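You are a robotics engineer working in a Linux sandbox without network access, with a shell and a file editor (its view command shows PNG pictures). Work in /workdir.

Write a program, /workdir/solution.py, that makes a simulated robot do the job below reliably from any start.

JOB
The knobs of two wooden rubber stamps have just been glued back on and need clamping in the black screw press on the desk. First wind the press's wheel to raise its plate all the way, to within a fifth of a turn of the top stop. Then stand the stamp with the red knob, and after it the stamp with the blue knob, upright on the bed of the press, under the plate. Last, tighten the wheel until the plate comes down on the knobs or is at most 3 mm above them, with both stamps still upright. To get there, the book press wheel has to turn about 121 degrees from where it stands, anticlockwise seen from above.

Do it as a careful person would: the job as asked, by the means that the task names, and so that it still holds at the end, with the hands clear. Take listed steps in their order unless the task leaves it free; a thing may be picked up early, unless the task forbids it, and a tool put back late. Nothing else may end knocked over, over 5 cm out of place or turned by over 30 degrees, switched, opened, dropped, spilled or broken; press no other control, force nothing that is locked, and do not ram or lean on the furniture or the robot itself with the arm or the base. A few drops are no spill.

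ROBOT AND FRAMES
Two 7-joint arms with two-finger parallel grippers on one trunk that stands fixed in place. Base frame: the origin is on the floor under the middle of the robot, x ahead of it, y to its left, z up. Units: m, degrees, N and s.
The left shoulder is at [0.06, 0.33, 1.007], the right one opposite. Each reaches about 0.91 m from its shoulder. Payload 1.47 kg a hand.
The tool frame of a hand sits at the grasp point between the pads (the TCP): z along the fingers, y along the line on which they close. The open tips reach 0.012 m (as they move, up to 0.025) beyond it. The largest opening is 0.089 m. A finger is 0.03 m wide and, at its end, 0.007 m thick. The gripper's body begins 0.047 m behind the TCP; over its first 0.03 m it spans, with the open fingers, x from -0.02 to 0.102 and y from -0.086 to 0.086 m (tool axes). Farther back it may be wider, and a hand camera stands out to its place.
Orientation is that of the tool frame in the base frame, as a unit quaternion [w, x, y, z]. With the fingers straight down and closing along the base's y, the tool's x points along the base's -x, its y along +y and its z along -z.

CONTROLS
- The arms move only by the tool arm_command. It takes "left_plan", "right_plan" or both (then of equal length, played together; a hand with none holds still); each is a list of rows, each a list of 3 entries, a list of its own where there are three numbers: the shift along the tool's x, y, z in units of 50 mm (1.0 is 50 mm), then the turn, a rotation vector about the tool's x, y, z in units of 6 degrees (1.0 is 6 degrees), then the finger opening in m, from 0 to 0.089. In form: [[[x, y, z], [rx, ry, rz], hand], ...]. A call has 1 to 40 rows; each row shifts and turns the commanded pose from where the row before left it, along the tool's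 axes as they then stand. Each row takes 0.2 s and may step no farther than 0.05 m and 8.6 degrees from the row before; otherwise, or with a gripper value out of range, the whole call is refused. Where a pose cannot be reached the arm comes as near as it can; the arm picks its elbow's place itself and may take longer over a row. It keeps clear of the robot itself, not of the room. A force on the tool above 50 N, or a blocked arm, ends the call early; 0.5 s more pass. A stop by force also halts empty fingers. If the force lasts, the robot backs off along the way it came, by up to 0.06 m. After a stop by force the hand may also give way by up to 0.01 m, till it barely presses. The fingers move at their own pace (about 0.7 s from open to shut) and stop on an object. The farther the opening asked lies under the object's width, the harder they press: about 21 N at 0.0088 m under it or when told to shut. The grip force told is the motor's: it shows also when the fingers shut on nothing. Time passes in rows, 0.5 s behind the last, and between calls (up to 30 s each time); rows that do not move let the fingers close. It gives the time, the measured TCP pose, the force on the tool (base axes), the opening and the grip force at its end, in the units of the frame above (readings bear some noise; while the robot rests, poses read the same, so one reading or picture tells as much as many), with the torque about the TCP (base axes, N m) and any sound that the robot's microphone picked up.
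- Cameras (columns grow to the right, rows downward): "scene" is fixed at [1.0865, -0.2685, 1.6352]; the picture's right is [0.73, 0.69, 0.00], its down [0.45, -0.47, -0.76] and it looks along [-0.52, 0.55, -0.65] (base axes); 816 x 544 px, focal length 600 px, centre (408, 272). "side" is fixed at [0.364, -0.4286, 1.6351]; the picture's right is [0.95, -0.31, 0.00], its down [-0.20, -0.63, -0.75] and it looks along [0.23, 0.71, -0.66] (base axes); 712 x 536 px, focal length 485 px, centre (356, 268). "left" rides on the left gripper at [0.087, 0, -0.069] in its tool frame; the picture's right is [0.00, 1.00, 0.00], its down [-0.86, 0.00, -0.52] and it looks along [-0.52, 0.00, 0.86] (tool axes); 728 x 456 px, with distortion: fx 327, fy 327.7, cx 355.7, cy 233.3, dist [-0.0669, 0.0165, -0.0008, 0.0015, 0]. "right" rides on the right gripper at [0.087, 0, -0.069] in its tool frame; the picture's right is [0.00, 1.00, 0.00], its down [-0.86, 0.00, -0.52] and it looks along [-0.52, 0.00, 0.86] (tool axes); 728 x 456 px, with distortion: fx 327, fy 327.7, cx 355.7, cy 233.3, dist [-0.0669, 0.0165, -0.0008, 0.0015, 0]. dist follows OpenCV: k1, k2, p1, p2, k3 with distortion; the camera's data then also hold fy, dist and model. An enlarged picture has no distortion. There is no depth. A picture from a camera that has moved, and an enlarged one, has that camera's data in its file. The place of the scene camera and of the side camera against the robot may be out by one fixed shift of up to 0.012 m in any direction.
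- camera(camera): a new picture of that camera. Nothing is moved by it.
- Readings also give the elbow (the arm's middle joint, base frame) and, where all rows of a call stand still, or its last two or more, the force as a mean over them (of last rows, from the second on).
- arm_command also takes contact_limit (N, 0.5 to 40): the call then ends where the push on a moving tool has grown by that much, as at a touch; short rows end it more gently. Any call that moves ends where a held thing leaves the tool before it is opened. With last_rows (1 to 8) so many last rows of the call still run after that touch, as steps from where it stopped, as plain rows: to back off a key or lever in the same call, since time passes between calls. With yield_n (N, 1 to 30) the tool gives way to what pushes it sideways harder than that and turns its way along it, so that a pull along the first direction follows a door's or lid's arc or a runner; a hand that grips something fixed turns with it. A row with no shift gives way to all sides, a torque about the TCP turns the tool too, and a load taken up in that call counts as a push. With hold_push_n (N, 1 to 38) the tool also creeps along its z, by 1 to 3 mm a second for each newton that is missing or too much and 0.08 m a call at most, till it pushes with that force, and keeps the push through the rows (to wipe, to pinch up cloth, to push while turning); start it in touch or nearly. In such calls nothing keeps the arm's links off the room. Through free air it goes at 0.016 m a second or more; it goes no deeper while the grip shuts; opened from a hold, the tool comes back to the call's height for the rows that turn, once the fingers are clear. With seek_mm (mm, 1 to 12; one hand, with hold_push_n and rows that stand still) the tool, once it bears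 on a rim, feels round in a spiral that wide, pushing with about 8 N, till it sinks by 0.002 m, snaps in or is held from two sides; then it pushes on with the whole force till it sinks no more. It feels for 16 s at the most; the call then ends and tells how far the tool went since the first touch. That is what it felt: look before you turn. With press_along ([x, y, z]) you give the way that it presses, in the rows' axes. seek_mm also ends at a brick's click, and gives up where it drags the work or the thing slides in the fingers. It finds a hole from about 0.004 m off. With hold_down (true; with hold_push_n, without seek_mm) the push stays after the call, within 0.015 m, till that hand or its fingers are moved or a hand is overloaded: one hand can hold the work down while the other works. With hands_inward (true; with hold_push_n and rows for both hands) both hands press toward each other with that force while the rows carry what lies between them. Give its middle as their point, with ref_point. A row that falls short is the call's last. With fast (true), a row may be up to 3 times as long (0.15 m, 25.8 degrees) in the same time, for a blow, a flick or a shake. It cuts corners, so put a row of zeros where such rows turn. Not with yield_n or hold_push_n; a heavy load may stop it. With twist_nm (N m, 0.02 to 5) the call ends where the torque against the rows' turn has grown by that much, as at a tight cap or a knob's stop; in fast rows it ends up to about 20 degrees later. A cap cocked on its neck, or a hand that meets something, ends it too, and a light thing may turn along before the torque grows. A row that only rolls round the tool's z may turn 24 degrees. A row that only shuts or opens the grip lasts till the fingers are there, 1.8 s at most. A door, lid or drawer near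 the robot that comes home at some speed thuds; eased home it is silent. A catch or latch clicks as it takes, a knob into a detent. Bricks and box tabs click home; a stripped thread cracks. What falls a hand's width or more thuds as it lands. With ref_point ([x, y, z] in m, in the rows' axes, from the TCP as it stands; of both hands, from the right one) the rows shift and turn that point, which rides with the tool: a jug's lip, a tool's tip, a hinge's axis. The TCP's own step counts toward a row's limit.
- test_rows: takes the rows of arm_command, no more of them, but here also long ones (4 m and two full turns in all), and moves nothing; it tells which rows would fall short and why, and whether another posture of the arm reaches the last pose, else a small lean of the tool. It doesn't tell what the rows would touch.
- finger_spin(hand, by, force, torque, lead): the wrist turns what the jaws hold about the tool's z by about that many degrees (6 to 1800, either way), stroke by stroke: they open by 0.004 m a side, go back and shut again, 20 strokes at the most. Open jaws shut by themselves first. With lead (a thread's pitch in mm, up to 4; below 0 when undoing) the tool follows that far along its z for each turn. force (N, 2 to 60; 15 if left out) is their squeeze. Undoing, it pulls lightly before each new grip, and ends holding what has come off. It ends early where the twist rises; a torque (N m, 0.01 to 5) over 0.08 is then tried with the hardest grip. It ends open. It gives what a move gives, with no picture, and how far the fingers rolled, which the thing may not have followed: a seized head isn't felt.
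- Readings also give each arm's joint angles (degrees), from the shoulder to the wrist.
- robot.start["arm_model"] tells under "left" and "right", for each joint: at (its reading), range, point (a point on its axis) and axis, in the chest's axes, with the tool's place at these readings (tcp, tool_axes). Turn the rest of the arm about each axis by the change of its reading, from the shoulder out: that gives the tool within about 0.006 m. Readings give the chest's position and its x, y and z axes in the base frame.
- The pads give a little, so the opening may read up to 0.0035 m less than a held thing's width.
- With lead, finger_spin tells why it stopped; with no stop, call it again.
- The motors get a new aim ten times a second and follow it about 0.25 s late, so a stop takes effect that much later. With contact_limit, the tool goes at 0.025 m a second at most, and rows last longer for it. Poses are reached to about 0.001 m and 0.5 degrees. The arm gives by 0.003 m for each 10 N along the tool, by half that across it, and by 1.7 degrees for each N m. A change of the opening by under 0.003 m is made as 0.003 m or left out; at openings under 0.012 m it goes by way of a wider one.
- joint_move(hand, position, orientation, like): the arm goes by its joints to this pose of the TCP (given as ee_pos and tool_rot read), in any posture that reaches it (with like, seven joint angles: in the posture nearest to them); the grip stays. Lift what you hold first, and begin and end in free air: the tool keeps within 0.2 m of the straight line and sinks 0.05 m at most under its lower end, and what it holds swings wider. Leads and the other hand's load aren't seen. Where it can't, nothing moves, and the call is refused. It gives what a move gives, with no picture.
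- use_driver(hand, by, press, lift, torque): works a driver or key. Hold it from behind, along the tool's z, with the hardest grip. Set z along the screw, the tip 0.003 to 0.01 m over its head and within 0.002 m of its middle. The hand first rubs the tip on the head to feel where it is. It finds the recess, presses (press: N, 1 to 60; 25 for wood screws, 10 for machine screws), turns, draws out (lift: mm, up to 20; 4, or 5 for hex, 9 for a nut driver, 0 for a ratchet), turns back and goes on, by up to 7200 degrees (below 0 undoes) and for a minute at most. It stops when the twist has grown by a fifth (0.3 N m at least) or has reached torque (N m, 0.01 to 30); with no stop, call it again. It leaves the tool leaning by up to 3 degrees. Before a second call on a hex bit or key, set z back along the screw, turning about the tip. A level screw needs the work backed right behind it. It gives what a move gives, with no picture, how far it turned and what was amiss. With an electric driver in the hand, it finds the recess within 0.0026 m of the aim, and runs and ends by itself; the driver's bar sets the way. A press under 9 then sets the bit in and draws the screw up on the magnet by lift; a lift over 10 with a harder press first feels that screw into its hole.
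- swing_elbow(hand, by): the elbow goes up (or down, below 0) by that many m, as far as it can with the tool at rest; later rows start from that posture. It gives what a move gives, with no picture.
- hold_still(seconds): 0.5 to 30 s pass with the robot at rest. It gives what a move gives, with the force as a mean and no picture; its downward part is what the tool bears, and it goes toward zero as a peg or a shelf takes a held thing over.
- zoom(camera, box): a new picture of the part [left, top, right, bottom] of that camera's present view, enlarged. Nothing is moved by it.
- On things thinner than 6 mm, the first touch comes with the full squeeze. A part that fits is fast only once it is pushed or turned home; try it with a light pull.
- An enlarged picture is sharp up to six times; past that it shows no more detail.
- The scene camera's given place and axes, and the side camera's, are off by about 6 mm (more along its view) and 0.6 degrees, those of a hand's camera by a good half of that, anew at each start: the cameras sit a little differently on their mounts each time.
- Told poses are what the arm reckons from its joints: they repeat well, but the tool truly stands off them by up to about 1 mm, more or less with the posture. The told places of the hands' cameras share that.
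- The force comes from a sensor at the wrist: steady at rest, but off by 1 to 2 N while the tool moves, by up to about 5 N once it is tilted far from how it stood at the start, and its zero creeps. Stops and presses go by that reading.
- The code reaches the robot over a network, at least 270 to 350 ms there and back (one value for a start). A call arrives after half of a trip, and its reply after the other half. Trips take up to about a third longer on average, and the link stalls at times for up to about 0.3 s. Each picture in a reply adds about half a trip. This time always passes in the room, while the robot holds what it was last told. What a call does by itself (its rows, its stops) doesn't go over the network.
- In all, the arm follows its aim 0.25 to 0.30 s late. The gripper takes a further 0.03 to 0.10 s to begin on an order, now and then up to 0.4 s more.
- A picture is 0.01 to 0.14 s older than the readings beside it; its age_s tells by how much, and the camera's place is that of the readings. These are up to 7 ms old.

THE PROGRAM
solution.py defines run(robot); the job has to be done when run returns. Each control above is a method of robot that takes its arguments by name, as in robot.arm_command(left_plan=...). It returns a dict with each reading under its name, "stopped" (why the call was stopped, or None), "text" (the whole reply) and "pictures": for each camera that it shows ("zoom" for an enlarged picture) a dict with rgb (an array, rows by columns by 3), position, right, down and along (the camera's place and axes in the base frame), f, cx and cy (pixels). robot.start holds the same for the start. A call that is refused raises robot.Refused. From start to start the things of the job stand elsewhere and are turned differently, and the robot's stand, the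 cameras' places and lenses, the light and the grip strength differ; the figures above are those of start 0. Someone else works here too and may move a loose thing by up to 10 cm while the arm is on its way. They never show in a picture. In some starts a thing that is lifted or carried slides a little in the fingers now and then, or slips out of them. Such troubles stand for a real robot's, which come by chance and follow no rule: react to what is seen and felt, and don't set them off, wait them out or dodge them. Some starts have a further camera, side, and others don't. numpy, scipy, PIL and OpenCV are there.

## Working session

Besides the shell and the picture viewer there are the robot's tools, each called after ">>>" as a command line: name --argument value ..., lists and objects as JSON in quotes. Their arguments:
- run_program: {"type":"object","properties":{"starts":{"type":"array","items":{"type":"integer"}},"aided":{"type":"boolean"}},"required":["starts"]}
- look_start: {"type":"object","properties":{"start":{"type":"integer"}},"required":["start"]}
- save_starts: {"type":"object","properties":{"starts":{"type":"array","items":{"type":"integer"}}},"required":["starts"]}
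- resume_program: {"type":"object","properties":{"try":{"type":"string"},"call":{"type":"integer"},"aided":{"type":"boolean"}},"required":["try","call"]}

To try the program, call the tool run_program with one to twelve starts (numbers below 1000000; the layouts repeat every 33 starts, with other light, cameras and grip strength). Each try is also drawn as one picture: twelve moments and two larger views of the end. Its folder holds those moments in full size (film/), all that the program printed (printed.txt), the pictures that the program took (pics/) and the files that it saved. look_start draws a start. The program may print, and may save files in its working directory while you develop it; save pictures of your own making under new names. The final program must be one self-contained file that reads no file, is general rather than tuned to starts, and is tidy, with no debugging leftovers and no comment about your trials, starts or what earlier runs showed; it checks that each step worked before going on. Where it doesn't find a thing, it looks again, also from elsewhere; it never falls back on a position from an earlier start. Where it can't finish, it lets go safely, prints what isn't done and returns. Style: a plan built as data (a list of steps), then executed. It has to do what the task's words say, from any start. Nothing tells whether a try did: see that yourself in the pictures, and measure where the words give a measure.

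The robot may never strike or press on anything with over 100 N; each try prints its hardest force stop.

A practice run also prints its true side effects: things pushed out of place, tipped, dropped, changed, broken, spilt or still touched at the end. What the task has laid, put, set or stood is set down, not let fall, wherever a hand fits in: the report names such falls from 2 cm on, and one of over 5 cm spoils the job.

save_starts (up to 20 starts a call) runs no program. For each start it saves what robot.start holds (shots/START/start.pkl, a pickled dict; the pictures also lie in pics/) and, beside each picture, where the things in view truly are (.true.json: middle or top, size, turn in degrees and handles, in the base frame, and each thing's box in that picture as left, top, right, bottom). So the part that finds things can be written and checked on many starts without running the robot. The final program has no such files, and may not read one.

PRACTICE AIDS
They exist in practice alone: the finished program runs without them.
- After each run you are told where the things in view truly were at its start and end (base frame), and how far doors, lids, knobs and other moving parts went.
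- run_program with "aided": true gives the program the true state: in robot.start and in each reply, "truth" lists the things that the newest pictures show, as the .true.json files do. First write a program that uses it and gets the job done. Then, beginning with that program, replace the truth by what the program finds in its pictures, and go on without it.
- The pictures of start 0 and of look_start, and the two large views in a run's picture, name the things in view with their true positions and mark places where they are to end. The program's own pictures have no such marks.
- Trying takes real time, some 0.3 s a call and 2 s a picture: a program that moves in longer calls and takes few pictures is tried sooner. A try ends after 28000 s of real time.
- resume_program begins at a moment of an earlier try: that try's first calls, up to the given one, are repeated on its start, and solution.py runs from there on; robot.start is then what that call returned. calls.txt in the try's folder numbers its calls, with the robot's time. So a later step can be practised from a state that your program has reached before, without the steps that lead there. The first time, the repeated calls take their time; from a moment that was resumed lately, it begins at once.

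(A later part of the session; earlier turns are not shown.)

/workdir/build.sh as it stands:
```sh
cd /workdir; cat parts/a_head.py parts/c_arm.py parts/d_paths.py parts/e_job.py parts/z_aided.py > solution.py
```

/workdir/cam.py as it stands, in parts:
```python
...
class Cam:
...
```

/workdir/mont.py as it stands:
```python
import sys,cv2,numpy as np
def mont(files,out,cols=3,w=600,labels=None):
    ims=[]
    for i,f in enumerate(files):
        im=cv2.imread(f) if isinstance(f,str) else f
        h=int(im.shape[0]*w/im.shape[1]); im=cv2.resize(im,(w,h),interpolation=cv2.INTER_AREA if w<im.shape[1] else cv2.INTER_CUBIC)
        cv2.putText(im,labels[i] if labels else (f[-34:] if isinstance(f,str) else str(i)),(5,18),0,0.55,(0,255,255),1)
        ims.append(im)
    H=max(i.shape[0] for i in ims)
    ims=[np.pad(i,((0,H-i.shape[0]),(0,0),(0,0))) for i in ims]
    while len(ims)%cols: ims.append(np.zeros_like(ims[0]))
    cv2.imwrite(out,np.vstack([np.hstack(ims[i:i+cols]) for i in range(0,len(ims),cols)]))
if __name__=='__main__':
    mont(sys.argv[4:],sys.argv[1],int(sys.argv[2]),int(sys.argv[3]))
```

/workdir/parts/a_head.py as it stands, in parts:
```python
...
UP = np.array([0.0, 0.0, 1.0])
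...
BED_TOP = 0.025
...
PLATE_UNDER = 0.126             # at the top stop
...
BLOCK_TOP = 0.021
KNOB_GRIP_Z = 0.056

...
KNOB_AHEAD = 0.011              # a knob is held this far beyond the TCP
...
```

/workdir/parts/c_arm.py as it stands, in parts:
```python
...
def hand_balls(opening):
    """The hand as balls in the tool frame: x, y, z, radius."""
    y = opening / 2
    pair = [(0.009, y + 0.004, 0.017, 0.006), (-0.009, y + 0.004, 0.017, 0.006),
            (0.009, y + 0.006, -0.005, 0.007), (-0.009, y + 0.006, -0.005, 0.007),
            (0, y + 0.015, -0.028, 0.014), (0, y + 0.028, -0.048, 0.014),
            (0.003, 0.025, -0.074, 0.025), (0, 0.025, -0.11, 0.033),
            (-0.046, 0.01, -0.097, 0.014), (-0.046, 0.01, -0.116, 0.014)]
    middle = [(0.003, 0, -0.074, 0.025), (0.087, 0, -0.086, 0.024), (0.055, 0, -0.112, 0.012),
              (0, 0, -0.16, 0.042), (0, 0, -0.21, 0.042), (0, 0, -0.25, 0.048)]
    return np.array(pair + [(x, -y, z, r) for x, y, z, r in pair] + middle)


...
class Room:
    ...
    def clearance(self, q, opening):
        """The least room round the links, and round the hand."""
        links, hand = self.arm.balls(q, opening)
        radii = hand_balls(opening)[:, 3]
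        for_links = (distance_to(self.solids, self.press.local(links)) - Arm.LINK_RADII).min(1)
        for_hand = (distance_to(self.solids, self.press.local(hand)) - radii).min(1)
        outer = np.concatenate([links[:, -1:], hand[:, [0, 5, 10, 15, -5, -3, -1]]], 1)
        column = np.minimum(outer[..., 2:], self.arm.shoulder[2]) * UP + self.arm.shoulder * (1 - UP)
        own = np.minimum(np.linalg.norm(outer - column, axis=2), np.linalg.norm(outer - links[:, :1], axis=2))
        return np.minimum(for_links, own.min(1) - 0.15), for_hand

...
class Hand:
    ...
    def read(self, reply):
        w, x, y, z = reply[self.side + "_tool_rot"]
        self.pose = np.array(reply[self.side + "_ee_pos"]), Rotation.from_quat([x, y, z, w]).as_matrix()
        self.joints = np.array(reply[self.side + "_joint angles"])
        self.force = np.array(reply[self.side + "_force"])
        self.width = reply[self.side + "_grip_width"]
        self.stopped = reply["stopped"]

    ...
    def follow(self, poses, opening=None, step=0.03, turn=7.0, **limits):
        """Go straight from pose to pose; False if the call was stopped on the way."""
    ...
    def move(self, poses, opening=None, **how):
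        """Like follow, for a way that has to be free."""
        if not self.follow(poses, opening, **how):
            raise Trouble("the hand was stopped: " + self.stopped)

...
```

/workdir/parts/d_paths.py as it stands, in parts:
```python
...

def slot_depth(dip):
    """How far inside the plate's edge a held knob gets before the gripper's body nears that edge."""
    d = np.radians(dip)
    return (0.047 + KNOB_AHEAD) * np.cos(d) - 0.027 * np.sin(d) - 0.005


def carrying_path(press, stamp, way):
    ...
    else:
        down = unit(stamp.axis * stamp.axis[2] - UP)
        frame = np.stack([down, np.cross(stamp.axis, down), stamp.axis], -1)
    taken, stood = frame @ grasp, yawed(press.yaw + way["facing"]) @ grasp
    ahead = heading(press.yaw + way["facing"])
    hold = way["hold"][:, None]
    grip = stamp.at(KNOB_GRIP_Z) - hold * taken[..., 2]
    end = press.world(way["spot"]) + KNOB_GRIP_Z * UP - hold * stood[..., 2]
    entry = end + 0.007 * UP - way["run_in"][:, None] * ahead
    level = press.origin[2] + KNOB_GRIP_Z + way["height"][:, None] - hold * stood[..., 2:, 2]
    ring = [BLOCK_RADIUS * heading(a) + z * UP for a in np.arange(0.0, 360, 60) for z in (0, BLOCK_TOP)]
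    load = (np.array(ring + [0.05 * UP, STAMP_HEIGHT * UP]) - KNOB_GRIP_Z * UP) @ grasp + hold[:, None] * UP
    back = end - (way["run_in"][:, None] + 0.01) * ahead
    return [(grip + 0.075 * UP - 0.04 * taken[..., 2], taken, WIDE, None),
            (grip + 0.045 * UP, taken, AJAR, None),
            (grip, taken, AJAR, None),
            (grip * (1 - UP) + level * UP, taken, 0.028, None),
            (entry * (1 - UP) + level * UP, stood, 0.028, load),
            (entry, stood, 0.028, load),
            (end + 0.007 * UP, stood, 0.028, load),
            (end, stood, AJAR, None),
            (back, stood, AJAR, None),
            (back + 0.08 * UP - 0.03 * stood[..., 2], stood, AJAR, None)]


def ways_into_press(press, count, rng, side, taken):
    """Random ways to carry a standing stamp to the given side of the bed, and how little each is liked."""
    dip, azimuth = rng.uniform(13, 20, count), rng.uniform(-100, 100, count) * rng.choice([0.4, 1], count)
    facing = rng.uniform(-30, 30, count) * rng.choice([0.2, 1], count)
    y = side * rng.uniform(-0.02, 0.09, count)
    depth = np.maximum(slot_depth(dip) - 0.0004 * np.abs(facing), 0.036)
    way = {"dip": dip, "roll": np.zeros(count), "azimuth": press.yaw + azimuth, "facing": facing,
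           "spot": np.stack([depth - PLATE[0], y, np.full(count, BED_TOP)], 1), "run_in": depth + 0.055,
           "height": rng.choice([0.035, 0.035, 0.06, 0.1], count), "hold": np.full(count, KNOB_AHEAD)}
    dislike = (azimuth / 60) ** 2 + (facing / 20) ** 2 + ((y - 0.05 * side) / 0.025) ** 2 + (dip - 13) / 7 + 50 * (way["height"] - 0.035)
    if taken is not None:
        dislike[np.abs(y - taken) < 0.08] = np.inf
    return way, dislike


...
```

>>> run_program --starts '[0,1]' --aided true

```text
start 0: the program crashed; ended at 117 s after 66 calls; force stops 0; side effects: stamp paid is still touched; picture: runs/009_start0/film.png
truly, at the start (base frame, m): book press wheel middle [0.786, 0.365, 1.046], turned to 140.5 degrees (shut 0.0, open 1425.0); sold stamp middle [0.59, -0.075, 0.8], turned 127.0 degrees; paid stamp middle [0.63, 0.17, 0.8], turned -64.0 degrees
truly, at the end (base frame, m): book press wheel middle [0.79, 0.354, 1.046], turned to 0.3 degrees (shut 0.0, open 1425.0); sold stamp middle [0.707, 0.424, 0.826], turned -177.0 degrees; book press bed top [0.79, 0.36, 0.786], turned -90.0 degrees; paid stamp middle [0.701, 0.286, 0.832], turned -43.0 degrees; book press platen middle [0.79, 0.36, 0.893], slid to 0.0 (shut 0.0, open 0.099); expired library card middle [0.89, 0.04, 0.793], turned 90.0 degrees; expired fuel card middle [0.924, 0.04, 0.793], turned 90.0 degrees; backup disc middle [0.952, 0.04, 0.825], turned 90.0 degrees; shredding rack middle [0.944, 0.04, 0.773], turned -90.0 degrees; top low filing cabinet drawer middle [0.691, 0.24, 0.488], slid to 0.0 (shut 0.0, open 0.465)
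truly, parts that move: book press wheel turns from 0 (shut) to 1425 (open) degrees: 140.5 at the start, 0.3 to 140.6 on the way, 0.3 at the end; book press platen slides from 0 (shut) to 99 (open) mm: 9.8 at the start, 0 to 9.8 on the way, 0 at the end; typewriter q key slides from 0 (shut) to 5 (open) mm: -0 at the start, -0 to -0 on the way, -0 at the end; typewriter a key slides from 0 (shut) to 5 (open) mm: -0 at the start, -0 to -0 on the way, -0 at the end; typewriter z key slides from 0 (shut) to 5 (open) mm: -0 at the start, -0 to -0 on the way, -0 at the end; typewriter w key slides from 0 (shut) to 5 (open) mm: -0 at the start, -0 to -0 on the way, -0 at the end; typewriter s key slides from 0 (shut) to 5 (open) mm: -0 at the start, -0 to -0 on the way, -0 at the end; typewriter x key slides from 0 (shut) to 5 (open) mm: -0 at the start, -0 to -0 on the way, -0 at the end
 'roll': array([0.]), 'azimuth': array([-39.8914]), 'facing': array([-19.9638]), 'spot': array([[-0.084 , -0.0759,  0.025 ]]), 'run_in': array([0.091]), 'height': array([0.035]), 'hold': array([0.011])}, array([  54.767 ,   13.0178,  -52.8999,  139.7042,  130.8381,   55.3722, -147.2532]))
98.8 l [0.5923 0.2002 0.9058] F [-0.3 -0.1 -0.3] w 0.056 q [  54.   13.  -52.  140.  131.   55. -148.] 
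100.3 l [0.5931 0.2015 0.907 ] F [0.1 0.2 0. ] w 0.089 q [  54.   13.  -52.  140.  131.   55. -147.] 
   stamp {'name': 'paid stamp', 'centre': [0.63, 0.17, 0.8], 'size': [0.06, 0.03, 0.08], 'yaw': -64.0, 'tilt': 0, 'foot_top_z': [0.76, 0.84]}
102.0 l [0.6227 0.1767 0.8644] F [-0.1  0.1  0.2] w 0.056 q [  51.   27.  -46.  133.  139.   62. -146.] 
104.6 l [0.6221 0.1772 0.8193] F [-0.1  0.   0.1] w 0.056 q [  48.   35.  -43.  132.  143.   68. -148.] 
106.5 l [0.6219 0.1773 0.8193] F [-0.1  0.3  0.3] w 0.0275 q [  48.   35.  -43.  132.  143.   68. -148.] 
108.4 l [0.6214 0.1767 0.8544] F [-0.1  0.3 -0.5] w 0.0275 q [  50.   28.  -45.  133.  140.   63. -147.] 
111.5 l [0.6103 0.319  0.8511] F [ 0.3  0.  -0.6] w 0.0275 q [  45.   25.  -52.  141.  148.   62. -150.] 
116.6 l [0.6905 0.2899 0.8509] F [-0.5  0.  -0.6] w 0.0275 q [  43.   36.  -46.  125.  153.   55. -143.] stopped in row 4 (left hand): the force on the tool changed by as much as was asked; the commanded pose now lies on the row's line, as far along as th
Traceback (most recent call last):
  File "solution.py", line 689, in run
    job=Job(robot); job.find_press(); job.raise_plate(); job.stand_stamp('red',1); job.stand_stamp('blue',-1); job.tighten()
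                                                                                   ~~~~~~~~~~~~~~~^^^^^^^^^^^
  File "solution.py", line 659, in stand_stamp
    self.carry(hand, colour, found[0])
    ~~~~~~~~~~^^^^^^^^^^^^^^^^^^^^^^^^
  File "solution.py", line 636, in carry
    hand.move([entered], contact_limit=5)
    ~~~~~~~~~^^^^^^^^^^^^^^^^^^^^^^^^^^^^
  File "solution.py", line 362, in move
    raise Trouble("the hand was stopped: " + self.stopped)
<run_path>.Trouble: the hand was stopped: stopped in row 4 (left hand): the force on the tool changed by as much as was asked; the commanded pose now lies on the row's line, as far along as the tool got

start 1: the program crashed; ended at 93 s after 49 calls; force stops 0; side effects: stamp sold is still touched; bookpress platen is still touched; picture: runs/009_start1/film.png
truly, at the start (base frame, m): book press wheel middle [0.786, 0.215, 1.046], turned to 140.5 degrees (shut 0.0, open 1425.0); sold stamp middle [0.538, -0.171, 0.8], turned 121.0 degrees; paid stamp middle [0.639, 0.078, 0.8], turned -101.0 degrees
truly, at the end (base frame, m): book press wheel middle [0.79, 0.204, 1.046], turned to 0.6 degrees (shut 0.0, open 1425.0); sold stamp middle [0.705, 0.26, 0.831], turned 148.0 degrees; book press bed top [0.79, 0.21, 0.786], turned -90.0 degrees; paid stamp middle [0.639, 0.078, 0.8], turned -101.0 degrees; book press platen middle [0.79, 0.21, 0.893], slid to 0.0 (shut 0.0, open 0.099); top low filing cabinet drawer middle [0.691, 0.09, 0.488], slid to 0.0 (shut 0.0, open 0.465)
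truly, parts that move: book press wheel turns from 0 (shut) to 1425 (open) degrees: 140.5 at the start, 0.6 to 140.5 on the way, 0.6 at the end; book press platen slides from 0 (shut) to 99 (open) mm: 9.8 at the start, 0 to 9.8 on the way, 0 at the end; typewriter q key slides from 0 (shut) to 5 (open) mm: -0 at the start, -0 to -0 on the way, -0 at the end; typewriter a key slides from 0 (shut) to 5 (open) mm: -0 at the start, -0 to -0 on the way, -0 at the end; typewriter z key slides from 0 (shut) to 5 (open) mm: -0 at the start, -0 to -0 on the way, -0 at the end; typewriter w key slides from 0 (shut) to 5 (open) mm: -0 at the start, -0 to -0 on the way, -0 at the end; typewriter s key slides from 0 (shut) to 5 (open) mm: -0 at the start, -0 to -0 on the way, -0 at the end; typewriter x key slides from 0 (shut) to 5 (open) mm: -0 at the start, -0 to -0 on the way, -0 at the end
in': array([0.091]), 'height': array([0.035]), 'hold': array([0.011])}, array([ 14.0365,  47.1653,  48.7613, 123.7138,  23.6149, -60.8716, -41.4824]))
65.5 l [ 0.5789 -0.0876  1.4751] F [ 1.8  3.1 -0.3] w 0.0555 q [ 72.   9. -36.  73.  46.  16. -35.] 
68.1 l [ 0.629  -0.1616  1.0907] F [ 1.9  2.9 -0.6] w 0.0555 q [ 44.  28.   4.  98.  34. -22. -37.] 
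70.0 l [ 0.5005 -0.1401  0.9087] F [ 1.6  2.7 -0.1] w 0.0555 q [ 16.  46.  46. 124.  24. -60. -39.] 
71.5 l [ 0.5006 -0.1402  0.9085] F [ 1.8  2.6 -0.1] w 0.0888 q [ 16.  46.  46. 124.  23. -60. -39.] 
   stamp {'name': 'sold stamp', 'centre': [0.538, -0.171, 0.8], 'size': [0.06, 0.03, 0.08], 'yaw': 121.0, 'tilt': 0, 'foot_top_z': [0.76, 0.84]}
73.3 l [ 0.5295 -0.1648  0.865 ] F [ 1.9  2.6 -0.3] w 0.0555 q [ 20.  55.  41. 113.  19. -59. -40.] 
76.0 l [ 0.53   -0.1643  0.8201] F [ 1.8  2.7 -0.3] w 0.0555 q [ 22.  62.  38. 110.  15. -62. -38.] 
78.0 l [ 0.5303 -0.1642  0.8202] F [ 1.6  2.7 -0.2] w 0.0276 q [ 22.  62.  38. 110.  15. -62. -38.] 
80.8 l [ 0.5305 -0.1641  0.8554] F [ 1.9  2.7 -0.7] w 0.0276 q [ 20.  57.  41. 112.  18. -60. -40.] 
87.0 l [0.607  0.2821 0.8518] F [ 2.1  3.6 -1.3] w 0.0276 q [-28.  42.  28. 144. -12. -67. -20.] 
92.4 l [0.6943 0.2618 0.8514] F [ 1.3  3.2 -1.5] w 0.0276 q [-24.  48.  30. 126.  -8. -56. -22.] stopped in row 4 (left hand): the force on the tool changed by as much as was asked; the commanded pose now lies on the row's line, as far along as th
Traceback (most recent call last):
  File "solution.py", line 689, in run
    job=Job(robot); job.find_press(); job.raise_plate(); job.stand_stamp('red',1); job.stand_stamp('blue',-1); job.tighten()
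                                                         ~~~~~~~~~~~~~~~^^^^^^^^^
  File "solution.py", line 659, in stand_stamp
    self.carry(hand, colour, found[0])
    ~~~~~~~~~~^^^^^^^^^^^^^^^^^^^^^^^^
  File "solution.py", line 636, in carry
    hand.move([entered], contact_limit=5)
    ~~~~~~~~~^^^^^^^^^^^^^^^^^^^^^^^^^^^^
  File "solution.py", line 362, in move
    raise Trouble("the hand was stopped: " + self.stopped)
<run_path>.Trouble: the hand was stopped: stopped in row 4 (left hand): the force on the tool changed by as much as was asked; the commanded pose now lies on the row's line, as far along as the tool got
```

```bash
cd /workdir && python3 - <<'E'
import json,glob
seen={}
for f in glob.glob('shots/*/pics/*.true.json')+glob.glob('runs/*/pics/*.true.json'):
    j=json.load(open(f))
    for t in j['things']:
        seen.setdefault(t['name'],(f,t))
for k,v in seen.items():
    if 'press' in k or 'stamp' in k: print(v)
print(list(seen)); print([k for k in j if k!='things'])
E
ls runs/009_start1 runs/009_start1/pics | head -40
```

```text
('shots/3/pics/000_side.true.json', {'name': 'book press wheel', 'centre': [0.786, 0.315, 1.046], 'handles': [[0.72, 0.395, 1.096]], 'moves': 'turns', 'axis': [0.0, 0.0, -1.0], 'pivot': [0.79, 0.31, 1.051], 'now': 140.5, 'shut_open': [0.0, 1425.0], 'box': [212, 315, 391, 473]})
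('shots/3/pics/000_side.true.json', {'name': 'sold stamp', 'centre': [0.638, -0.076, 0.8], 'size': [0.06, 0.03, 0.08], 'yaw': -178.0, 'tilt': 0, 'foot_top_z': [0.76, 0.84], 'box': [271, 263, 301, 299]})
('shots/3/pics/000_side.true.json', {'name': 'paid stamp', 'centre': [0.53, 0.087, 0.8], 'size': [0.06, 0.03, 0.08], 'yaw': -107.0, 'tilt': 0, 'foot_top_z': [0.76, 0.84], 'box': [357, 291, 378, 330]})
['book press wheel', 'sold stamp', 'paid stamp']
['time_s']
runs/009_start1:
calls.txt
film
film.png
pics
printed.txt
solution.py

runs/009_start1/pics:
000_left.json
000_left.png
000_right.json
000_right.png
000_scene.json
000_scene.png
000_side.json
000_side.png
008_left.json
008_left.png
016_left.json
016_left.png
023_left.json
023_left.png
029_left.json
029_left.png
036_left.json
036_left.png
042_left.json
042_left.png
051_left.json
051_left.png
056_left.json
056_left.png
058_left.json
058_left.png
061_left.json
061_left.png
```

```bash
cd /workdir && grep -h "^stroke" runs/009_start*/printed.txt | cut -c1-90; python3 - <<'E'
def sub(f,a,b):
    s=open(f).read(); assert s.count(a)==1,(f,a,s.count(a)); open(f,'w').write(s.replace(a,b))
sub('parts/c_arm.py','''(0.003, 0.025, -0.074, 0.025), (0, 0.025''','''(0.019, 0.032, -0.056, 0.009), (0.003, 0.025, -0.074, 0.025), (0, 0.025''')
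sub('parts/c_arm.py','hand[:, [0, 5, 10, 15, -5, -3, -1]]','hand[:, [0, 5, 11, 16, -5, -3, -1]]')
sub('parts/a_head.py','KNOB_GRIP_Z = 0.056','KNOB_GRIP_Z = 0.052')
sub('parts/d_paths.py','''def slot_depth(dip):''','''def slot_depth(dip, facing):''')
sub('parts/d_paths.py','''    d = np.radians(dip)
    return (0.047 + KNOB_AHEAD) * np.cos(d) - 0.027 * np.sin(d) - 0.005
''','''    d, f = np.radians(dip), np.radians(facing)
    headroom = PLATE_UNDER - BED_TOP - KNOB_GRIP_Z - 0.007
    by_front = (0.047 + KNOB_AHEAD) * np.cos(d) - 0.028 * np.sin(d)
    by_top = (headroom - 0.028 / np.cos(d)) / np.tan(d)
    return np.maximum(by_front, by_top) * np.cos(f) - 0.041 * np.abs(np.sin(f)) - 0.004
''')
sub('parts/d_paths.py','np.maximum(slot_depth(dip) - 0.0004 * np.abs(facing), 0.036)','slot_depth(dip, facing)')
sub('parts/d_paths.py','(facing / 20) ** 2 +','((0.055 - depth) / 0.008) ** 2 +')
sub('parts/d_paths.py',' + (dip - 13) / 7','')
sub('parts/d_paths.py','(end + 0.007 * UP, stood','(end + 0.004 * UP, stood')
sub('parts/d_paths.py','entry = end + 0.007 * UP','entry = end + 0.006 * UP')
sub('parts/e_job.py','hand.move([entered], contact_limit=5)','hand.follow([entered], contact_limit=5)')
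E
sh build.sh
```

```text
stroke 30 28.0 6.640635851474499 None
stroke 30 27.19999999999999 5.065945697846813 None
stroke 30 27.200000000000017 7.413642158843204 None
stroke 30 28.5 6.746538992648247 None
stroke 35 29.299999999999983 2.401030924701443 stopped in row 6 (left hand): the force on 
stroke 30 28.30000000000001 8.97375402714101 None
stroke 30 26.599999999999994 9.152380555359702 None
stroke 30 28.19999999999999 8.4212920102181 None
stroke 30 28.30000000000001 5.244666219028555 None
stroke 35 28.49999999999997 -0.2073779884920492 stopped in row 6 (left hand): the force on
```

>>> run_program --starts '[0,1]' --aided true

```text
start 0: the program ran to its end; ended at 232 s after 128 calls; force stops 0; side effects: none; picture: runs/010_start0/film.png
truly, at the start (base frame, m): book press wheel middle [0.786, 0.365, 1.046], turned to 140.5 degrees (shut 0.0, open 1425.0); sold stamp middle [0.59, -0.075, 0.8], turned 127.0 degrees; paid stamp middle [0.63, 0.17, 0.8], turned -64.0 degrees
truly, at the end (base frame, m): book press wheel middle [0.796, 0.357, 1.046], turned to 293.5 degrees (shut 0.0, open 1425.0); sold stamp middle [0.708, 0.408, 0.825], turned 152.0 degrees; paid stamp middle [0.71, 0.277, 0.825], turned -41.0 degrees
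truly, parts that move: book press wheel turns from 0 (shut) to 1425 (open) degrees: 140.5 at the start, 0.4 to 293.7 on the way, 293.5 at the end; book press platen slides from 0 (shut) to 99 (open) mm: 9.8 at the start, 0 to 20.4 on the way, 20.4 at the end; typewriter q key slides from 0 (shut) to 5 (open) mm: -0 at the start, -0 to -0 on the way, -0 at the end; typewriter a key slides from 0 (shut) to 5 (open) mm: -0 at the start, -0 to -0 on the way, -0 at the end; typewriter w key slides from 0 (shut) to 5 (open) mm: -0 at the start, -0 to -0 on the way, -0 at the end; typewriter z key slides from 0 (shut) to 5 (open) mm: -0 at the start, -0 to -0 on the way, -0 at the end; typewriter s key slides from 0 (shut) to 5 (open) mm: -0 at the start, -0 to -0 on the way, -0 at the end; typewriter e key slides from 0 (shut) to 5 (open) mm: -0 at the start, -0 to -0 on the way, -0 at the end
44273485 None
197.6 l [0.8323 0.4589 1.1035] F [0.1 0.1 0.1] w 0.056 q [ 42.  64. -85.  81. 107.  35. -49.] 
199.1 l [0.8323 0.4596 1.1031] F [0.  1.  0.1] w 0.023 q [ 42.  64. -85.  81. 107.  35. -50.] 
202.5 l [0.8808 0.4191 1.1032] F [-6.7  0.8  0.1] w 0.023 q [ 20.  61. -74.  60. 118.  63. -74.] 
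204.8 l [0.8809 0.4191 1.1032] F [0.  0.2 0. ] w 0.056 q [ 19.  61. -74.  60. 118.  63. -74.] 
   crank believed 31.9 true 32.0 now 238.0 [([0.708, 0.408, 0.826], 0, [0.786, 0.866]), ([0.71, 0.277, 0.826], 0, [0.786, 0.866])]
stroke -35 -34.0 4.21889275001509 None
207.3 l [0.8812 0.4168 1.1023] F [ 0.6  0.  -0.2] w 0.056 q [ 35.  68. -84.  67. 105.  36. -42.] 
208.7 l [0.8813 0.4176 1.1033] F [0.1 0.6 0.1] w 0.023 q [ 35.  68. -84.  67. 105.  36. -42.] 
212.2 l [0.8979 0.3576 1.1035] F [0.9 3.4 0.1] w 0.023 q [ 20.  62. -71.  53. 116.  61. -72.] 
214.5 l [0.8979 0.3575 1.1036] F [-0.1  0.   0.2] w 0.056 q [ 20.  62. -71.  53. 116.  61. -72.] 
   crank believed -1.9 true -1.8 now 271.8 [([0.708, 0.408, 0.826], 0, [0.786, 0.866]), ([0.71, 0.277, 0.826], 0, [0.786, 0.866])]
stroke -35 -33.80000000000001 3.427648962844906 None
216.9 l [0.8981 0.3557 1.1039] F [0.2 0.  0.3] w 0.056 q [ 35.  68. -80.  62. 101.  33. -40.] 
218.4 l [0.8981 0.3558 1.1041] F [0.8 0.3 2.4] w 0.023 q [ 35.  68. -80.  62. 101.  33. -40.] 
221.5 l [0.888  0.3166 1.1039] F [3.  2.5 1.7] w 0.023 q [ 31.  59. -71.  63. 113.  53. -70.] stopped in row 6 (left hand): the force on the tool changed by as much as was asked; the commanded pose now lies on the row's line, as far along as th
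223.8 l [0.8881 0.3169 1.1039] F [-0.2  0.1  0.2] w 0.056 q [ 31.  59. -71.  63. 113.  52. -70.] 
   crank believed -23.8 true -23.5 now 293.5 [([0.708, 0.408, 0.825], 0, [0.785, 0.865]), ([0.71, 0.277, 0.825], 0, [0.785, 0.865])]
stroke -35 -21.69999999999999 3.4990876794123835 stopped in row 6 (left hand): the force on the tool changed by as much as was asked; the commanded pose now lies on the row's line, as far along as the tool got
225.3 l [0.8881 0.3169 1.1039] F [ 0.1 -0.1  0. ] w 0.056 q [ 31.  59. -71.  63. 113.  52. -70.] 
226.7 l [0.8622 0.3244 1.166 ] F [0.  0.2 0. ] w 0.056 q [ 34.  52. -74.  66. 106.  55. -67.] 
228.5 l [0.7452 0.3842 1.2391] F [ 0.2 -0.3 -0.2] w 0.056 q [ 15.  24. -46.  69.  69.  70. -67.] 
230.2 l [0.5552 0.3983 1.34  ] F [ 0.  -0.4  0.4] w 0.056 q [  6.  -3. -30.  72.  35.  88. -67.] 
231.9 l [0.3248 0.4013 1.4087] F [-0.6 -0.3 -0.2] w 0.056 q [-13. -30.  -1.  75.  -1. 105. -66.]

start 1: the program crashed; ended at 137 s after 76 calls; force stops 0; side effects: none; picture: runs/010_start1/film.png
truly, at the start (base frame, m): book press wheel middle [0.786, 0.215, 1.046], turned to 140.5 degrees (shut 0.0, open 1425.0); sold stamp middle [0.538, -0.171, 0.8], turned 121.0 degrees; paid stamp middle [0.639, 0.078, 0.8], turned -101.0 degrees
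truly, at the end (base frame, m): book press wheel middle [0.79, 0.204, 1.046], turned to 0.7 degrees (shut 0.0, open 1425.0); sold stamp middle [0.712, 0.278, 0.826], turned 119.0 degrees; paid stamp middle [0.721, 0.139, 0.826], turned -111.0 degrees; book press platen middle [0.79, 0.21, 0.893], slid to 0.0001 (shut 0.0, open 0.099)
truly, parts that move: book press wheel turns from 0 (shut) to 1425 (open) degrees: 140.5 at the start, 0.7 to 140.5 on the way, 0.7 at the end; book press platen slides from 0 (shut) to 99 (open) mm: 9.8 at the start, 0 to 9.8 on the way, 0.1 at the end; typewriter q key slides from 0 (shut) to 5 (open) mm: -0 at the start, -0 to -0 on the way, -0 at the end; typewriter a key slides from 0 (shut) to 5 (open) mm: -0 at the start, -0 to -0 on the way, -0 at the end; typewriter z key slides from 0 (shut) to 5 (open) mm: -0 at the start, -0 to -0 on the way, -0 at the end; typewriter w key slides from 0 (shut) to 5 (open) mm: -0 at the start, -0 to -0 on the way, -0 at the end; typewriter s key slides from 0 (shut) to 5 (open) mm: -0 at the start, -0 to -0 on the way, -0 at the end; typewriter x key slides from 0 (shut) to 5 (open) mm: -0 at the start, -0 to -0 on the way, -0 at the end
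 'size': [0.06, 0.03, 0.08], 'yaw': -101.0, 'tilt': 0, 'foot_top_z': [0.76, 0.84]}
108.6 l [0.6291 0.0759 0.8604] F [ 1.9  3.8 -1. ] w 0.0561 q [  43.   30.   -5.  119. -117.   57.  153.] 
111.3 l [0.6284 0.0759 0.8147] F [ 1.9  4.  -1.5] w 0.0561 q [  43.   37.   -4.  117. -119.   60.  158.] 
112.8 l [0.6283 0.0759 0.8147] F [ 2.1  3.7 -1.2] w 0.0276 q [  43.   37.   -4.  117. -119.   60.  158.] 
114.8 l [0.6277 0.076  0.8491] F [ 2.   4.1 -2.2] w 0.0276 q [  42.   31.   -4.  119. -118.   58.  154.] 
117.2 l [0.6036 0.1348 0.8454] F [ 2.3  3.9 -1.8] w 0.0276 q [  40.   23.  -10.  133. -140.   55.  168.] 
122.9 l [0.7091 0.1388 0.8434] F [ 2.1  3.8 -2.1] w 0.0276 q [  32.   36.  -10.  112. -146.   45.  167.] 
124.5 l [0.7103 0.1386 0.8401] F [ 2.4  4.  -1.1] w 0.0276 q [  32.   36.  -10.  112. -146.   45.  167.] stopped in row 4 (left hand): the force on the tool changed by as much as was asked; the commanded pose now lies on the row's line, as far along as th
stood [ 0.0003 -0.0002  0.0006]
126.3 l [0.7102 0.1386 0.84  ] F [ 2.1  4.1 -1.2] w 0.0561 q [  32.   36.  -10.  112. -146.   45.  167.] 
129.4 l [0.5634 0.1322 0.9259] F [ 2.3  4.  -1.4] w 0.0561 q [  38.    5.   -6.  142. -134.   51.  157.] 
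131.9 l [ 0.5543 -0.0655  0.8923] F [ 2.2  3.9 -0.9] w 0.0561 q [  18.   28.   34.  123. -133.   63.  124.] 
134.5 l [ 0.5903 -0.1498  1.0053] F [ 2.   3.7 -1.1] w 0.0561 q [  -2.   49.   72.  103. -130.   73.   92.] 
137.0 l [0.7602 0.0977 1.1681] F [ 2.   3.  -1.1] w 0.0561 q [-28.  45.  83.  81. -97.  60.  68.] 
Traceback (most recent call last):
  File "solution.py", line 692, in run
    job=Job(robot); job.find_press(); job.raise_plate(); job.stand_stamp('red',1); job.stand_stamp('blue',-1); job.tighten()
                                                                                                               ~~~~~~~~~~~^^
  File "solution.py", line 618, in tighten
    way = self.take_crank(-360)
  File "solution.py", line 576, in take_crank
    self.travel(hand, found[1])
    ~~~~~~~~~~~^^^^^^^^^^^^^^^^
  File "solution.py", line 537, in travel
    hand.swing(q)
    ~~~~~~~~~~^^^
  File "solution.py", line 385, in swing
    raise Trouble("a joint move did not reach its posture")
<run_path>.Trouble: a joint move did not reach its posture
```

```bash
cd /workdir && ls runs/010_start0/pics/*left.png | xargs -n1 basename | tr '\n' ' '; python3 mont.py view/c.png 4 480 $(ls runs/010_start0/pics/*left.png | sed -n '2,25p')
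```

```text
000_left.png 008_left.png 016_left.png 022_left.png 029_left.png 036_left.png 042_left.png 052_left.png 057_left.png 059_left.png 062_left.png 066_left.png 072_left.png 077_left.png 080_left.png 082_left.png 086_left.png 097_left.png 105_left.png 111_left.png 117_left.png 123_left.png 129_left.png 134_left.png 140_left.png 146_left.png 152_left.png 
```

View /workdir/view/c.png

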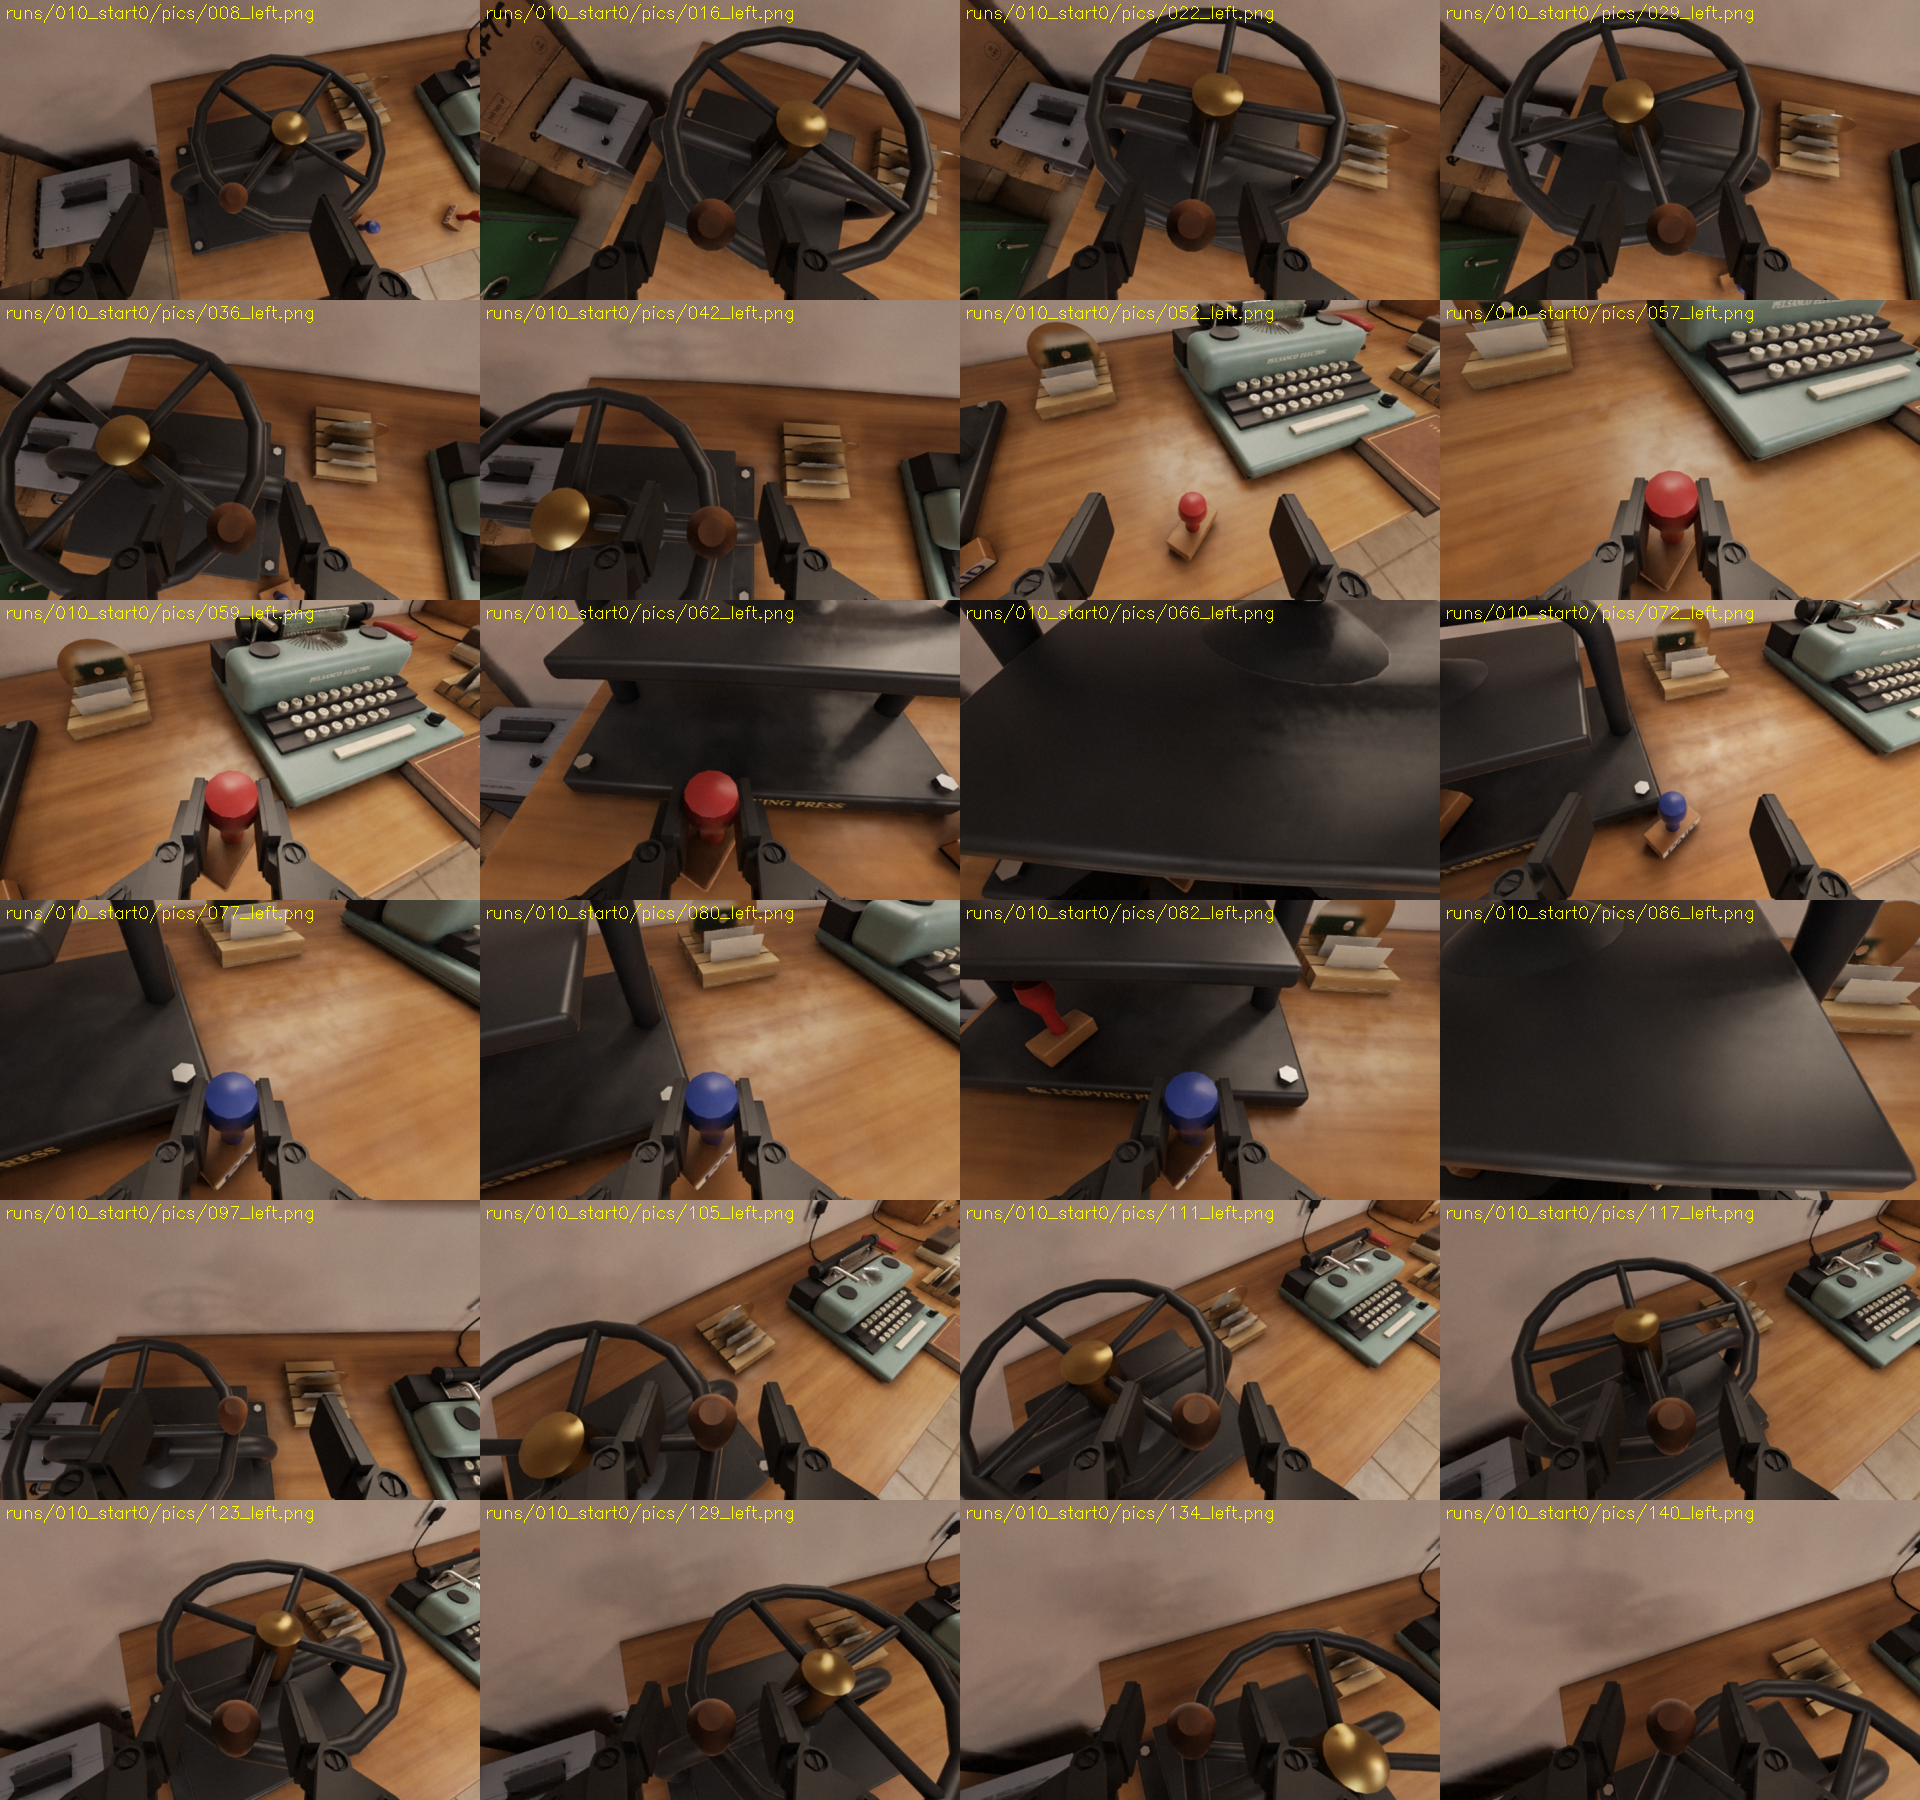

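```bash
cd /workdir && cat > colours.py <<'E'
import numpy as np,json,glob,cv2
from cam import *
def truth(n):
    th={}
    for f in glob.glob(f'shots/{n}/pics/*.true.json'):
        for t in json.load(open(f))['things']: th[t['name']]=t
    return th
rows={k:[] for k in('red','blue','desk','plate','crank')}
tiles=[]
for n in range(33):
    th=truth(n)
    for cam in('scene','side','left','right'):
        f=f'shots/{n}/pics/000_{cam}.png'; c=Cam(f); vis={t['name']:t for t in json.load(open(f[:-3]+'true.json'))['things']}
        for k,nm in(('red','sold stamp'),('blue','paid stamp')):
            if nm in vis:
                l,t,r,b=vis[nm]['box']; p=c.rgb[max(t,0):b,max(l,0):r].reshape(-1,3).astype(float)+1
                if len(p)<100: continue
                s=(p[:,0]-p[:,1])/(p[:,0]+10) if k=='red' else (p[:,2]-p[:,0])/(p[:,2]+10)
                i=np.argsort(-s)[:len(p)//12]; rows[k].append(np.median(p[i],0))
                ring=c.rgb[max(t-12,0):b+12,max(l-12,0):r+12].reshape(-1,3); rows['desk'].append(np.median(ring,0))
                cx,cy=(l+r)//2,(t+b)//2
                if cam!='side' and k=='red' : tiles.append(cv2.resize(np.pad(c.rgb,((60,60),(60,60),(0,0)))[cy+20:cy+100,cx+20:cx+100,::-1],(120,120)))
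for k,v in rows.items():
    if not v: continue
    v=np.array(v,float); print(k,len(v))
    for nm,x in(('R',v[:,0]),('G/R',v[:,1]/v[:,0]),('B/R',v[:,2]/v[:,0]),('B/G',v[:,2]/v[:,1])): print('   ',nm,np.percentile(x,[0,5,50,95,100]).round(2))
while len(tiles)%14: tiles.append(tiles[0]*0)
cv2.imwrite('view/t.png',np.vstack([np.hstack(tiles[i:i+14]) for i in range(0,len(tiles),14)]))
E
python3 colours.py; python3 mont.py view/l.png 6 320 $(for n in 0 2 3 5 7 9 11 13 15 17 19 20 22 25 27 29 30 31; do echo shots/$n/pics/000_left.png; done) $(for n in 2 3 5 7 9 11 13 15 17 19 30 31; do echo shots/$n/pics/000_scene.png; done)
```

```text
red 132
    R [ 64.    74.   121.5  165.35 183.5 ]
    G/R [0.16 0.18 0.24 0.31 0.4 ]
    B/R [0.04 0.09 0.19 0.24 0.37]
    B/G [0.23 0.49 0.75 0.85 0.91]
blue 132
    R [25.   29.   47.   67.45 83.  ]
    G/R [0.78 0.93 1.1  1.2  1.31]
    B/R [1.49 1.79 2.22 2.55 2.91]
    B/G [1.63 1.75 2.01 2.27 2.42]
desk 264
    R [ 63.  110.3 151.  198.7 230. ]
    G/R [0.54 0.61 0.7  0.88 0.92]
    B/R [0.26 0.36 0.48 0.78 0.89]
    B/G [0.49 0.57 0.67 0.9  0.97]
```

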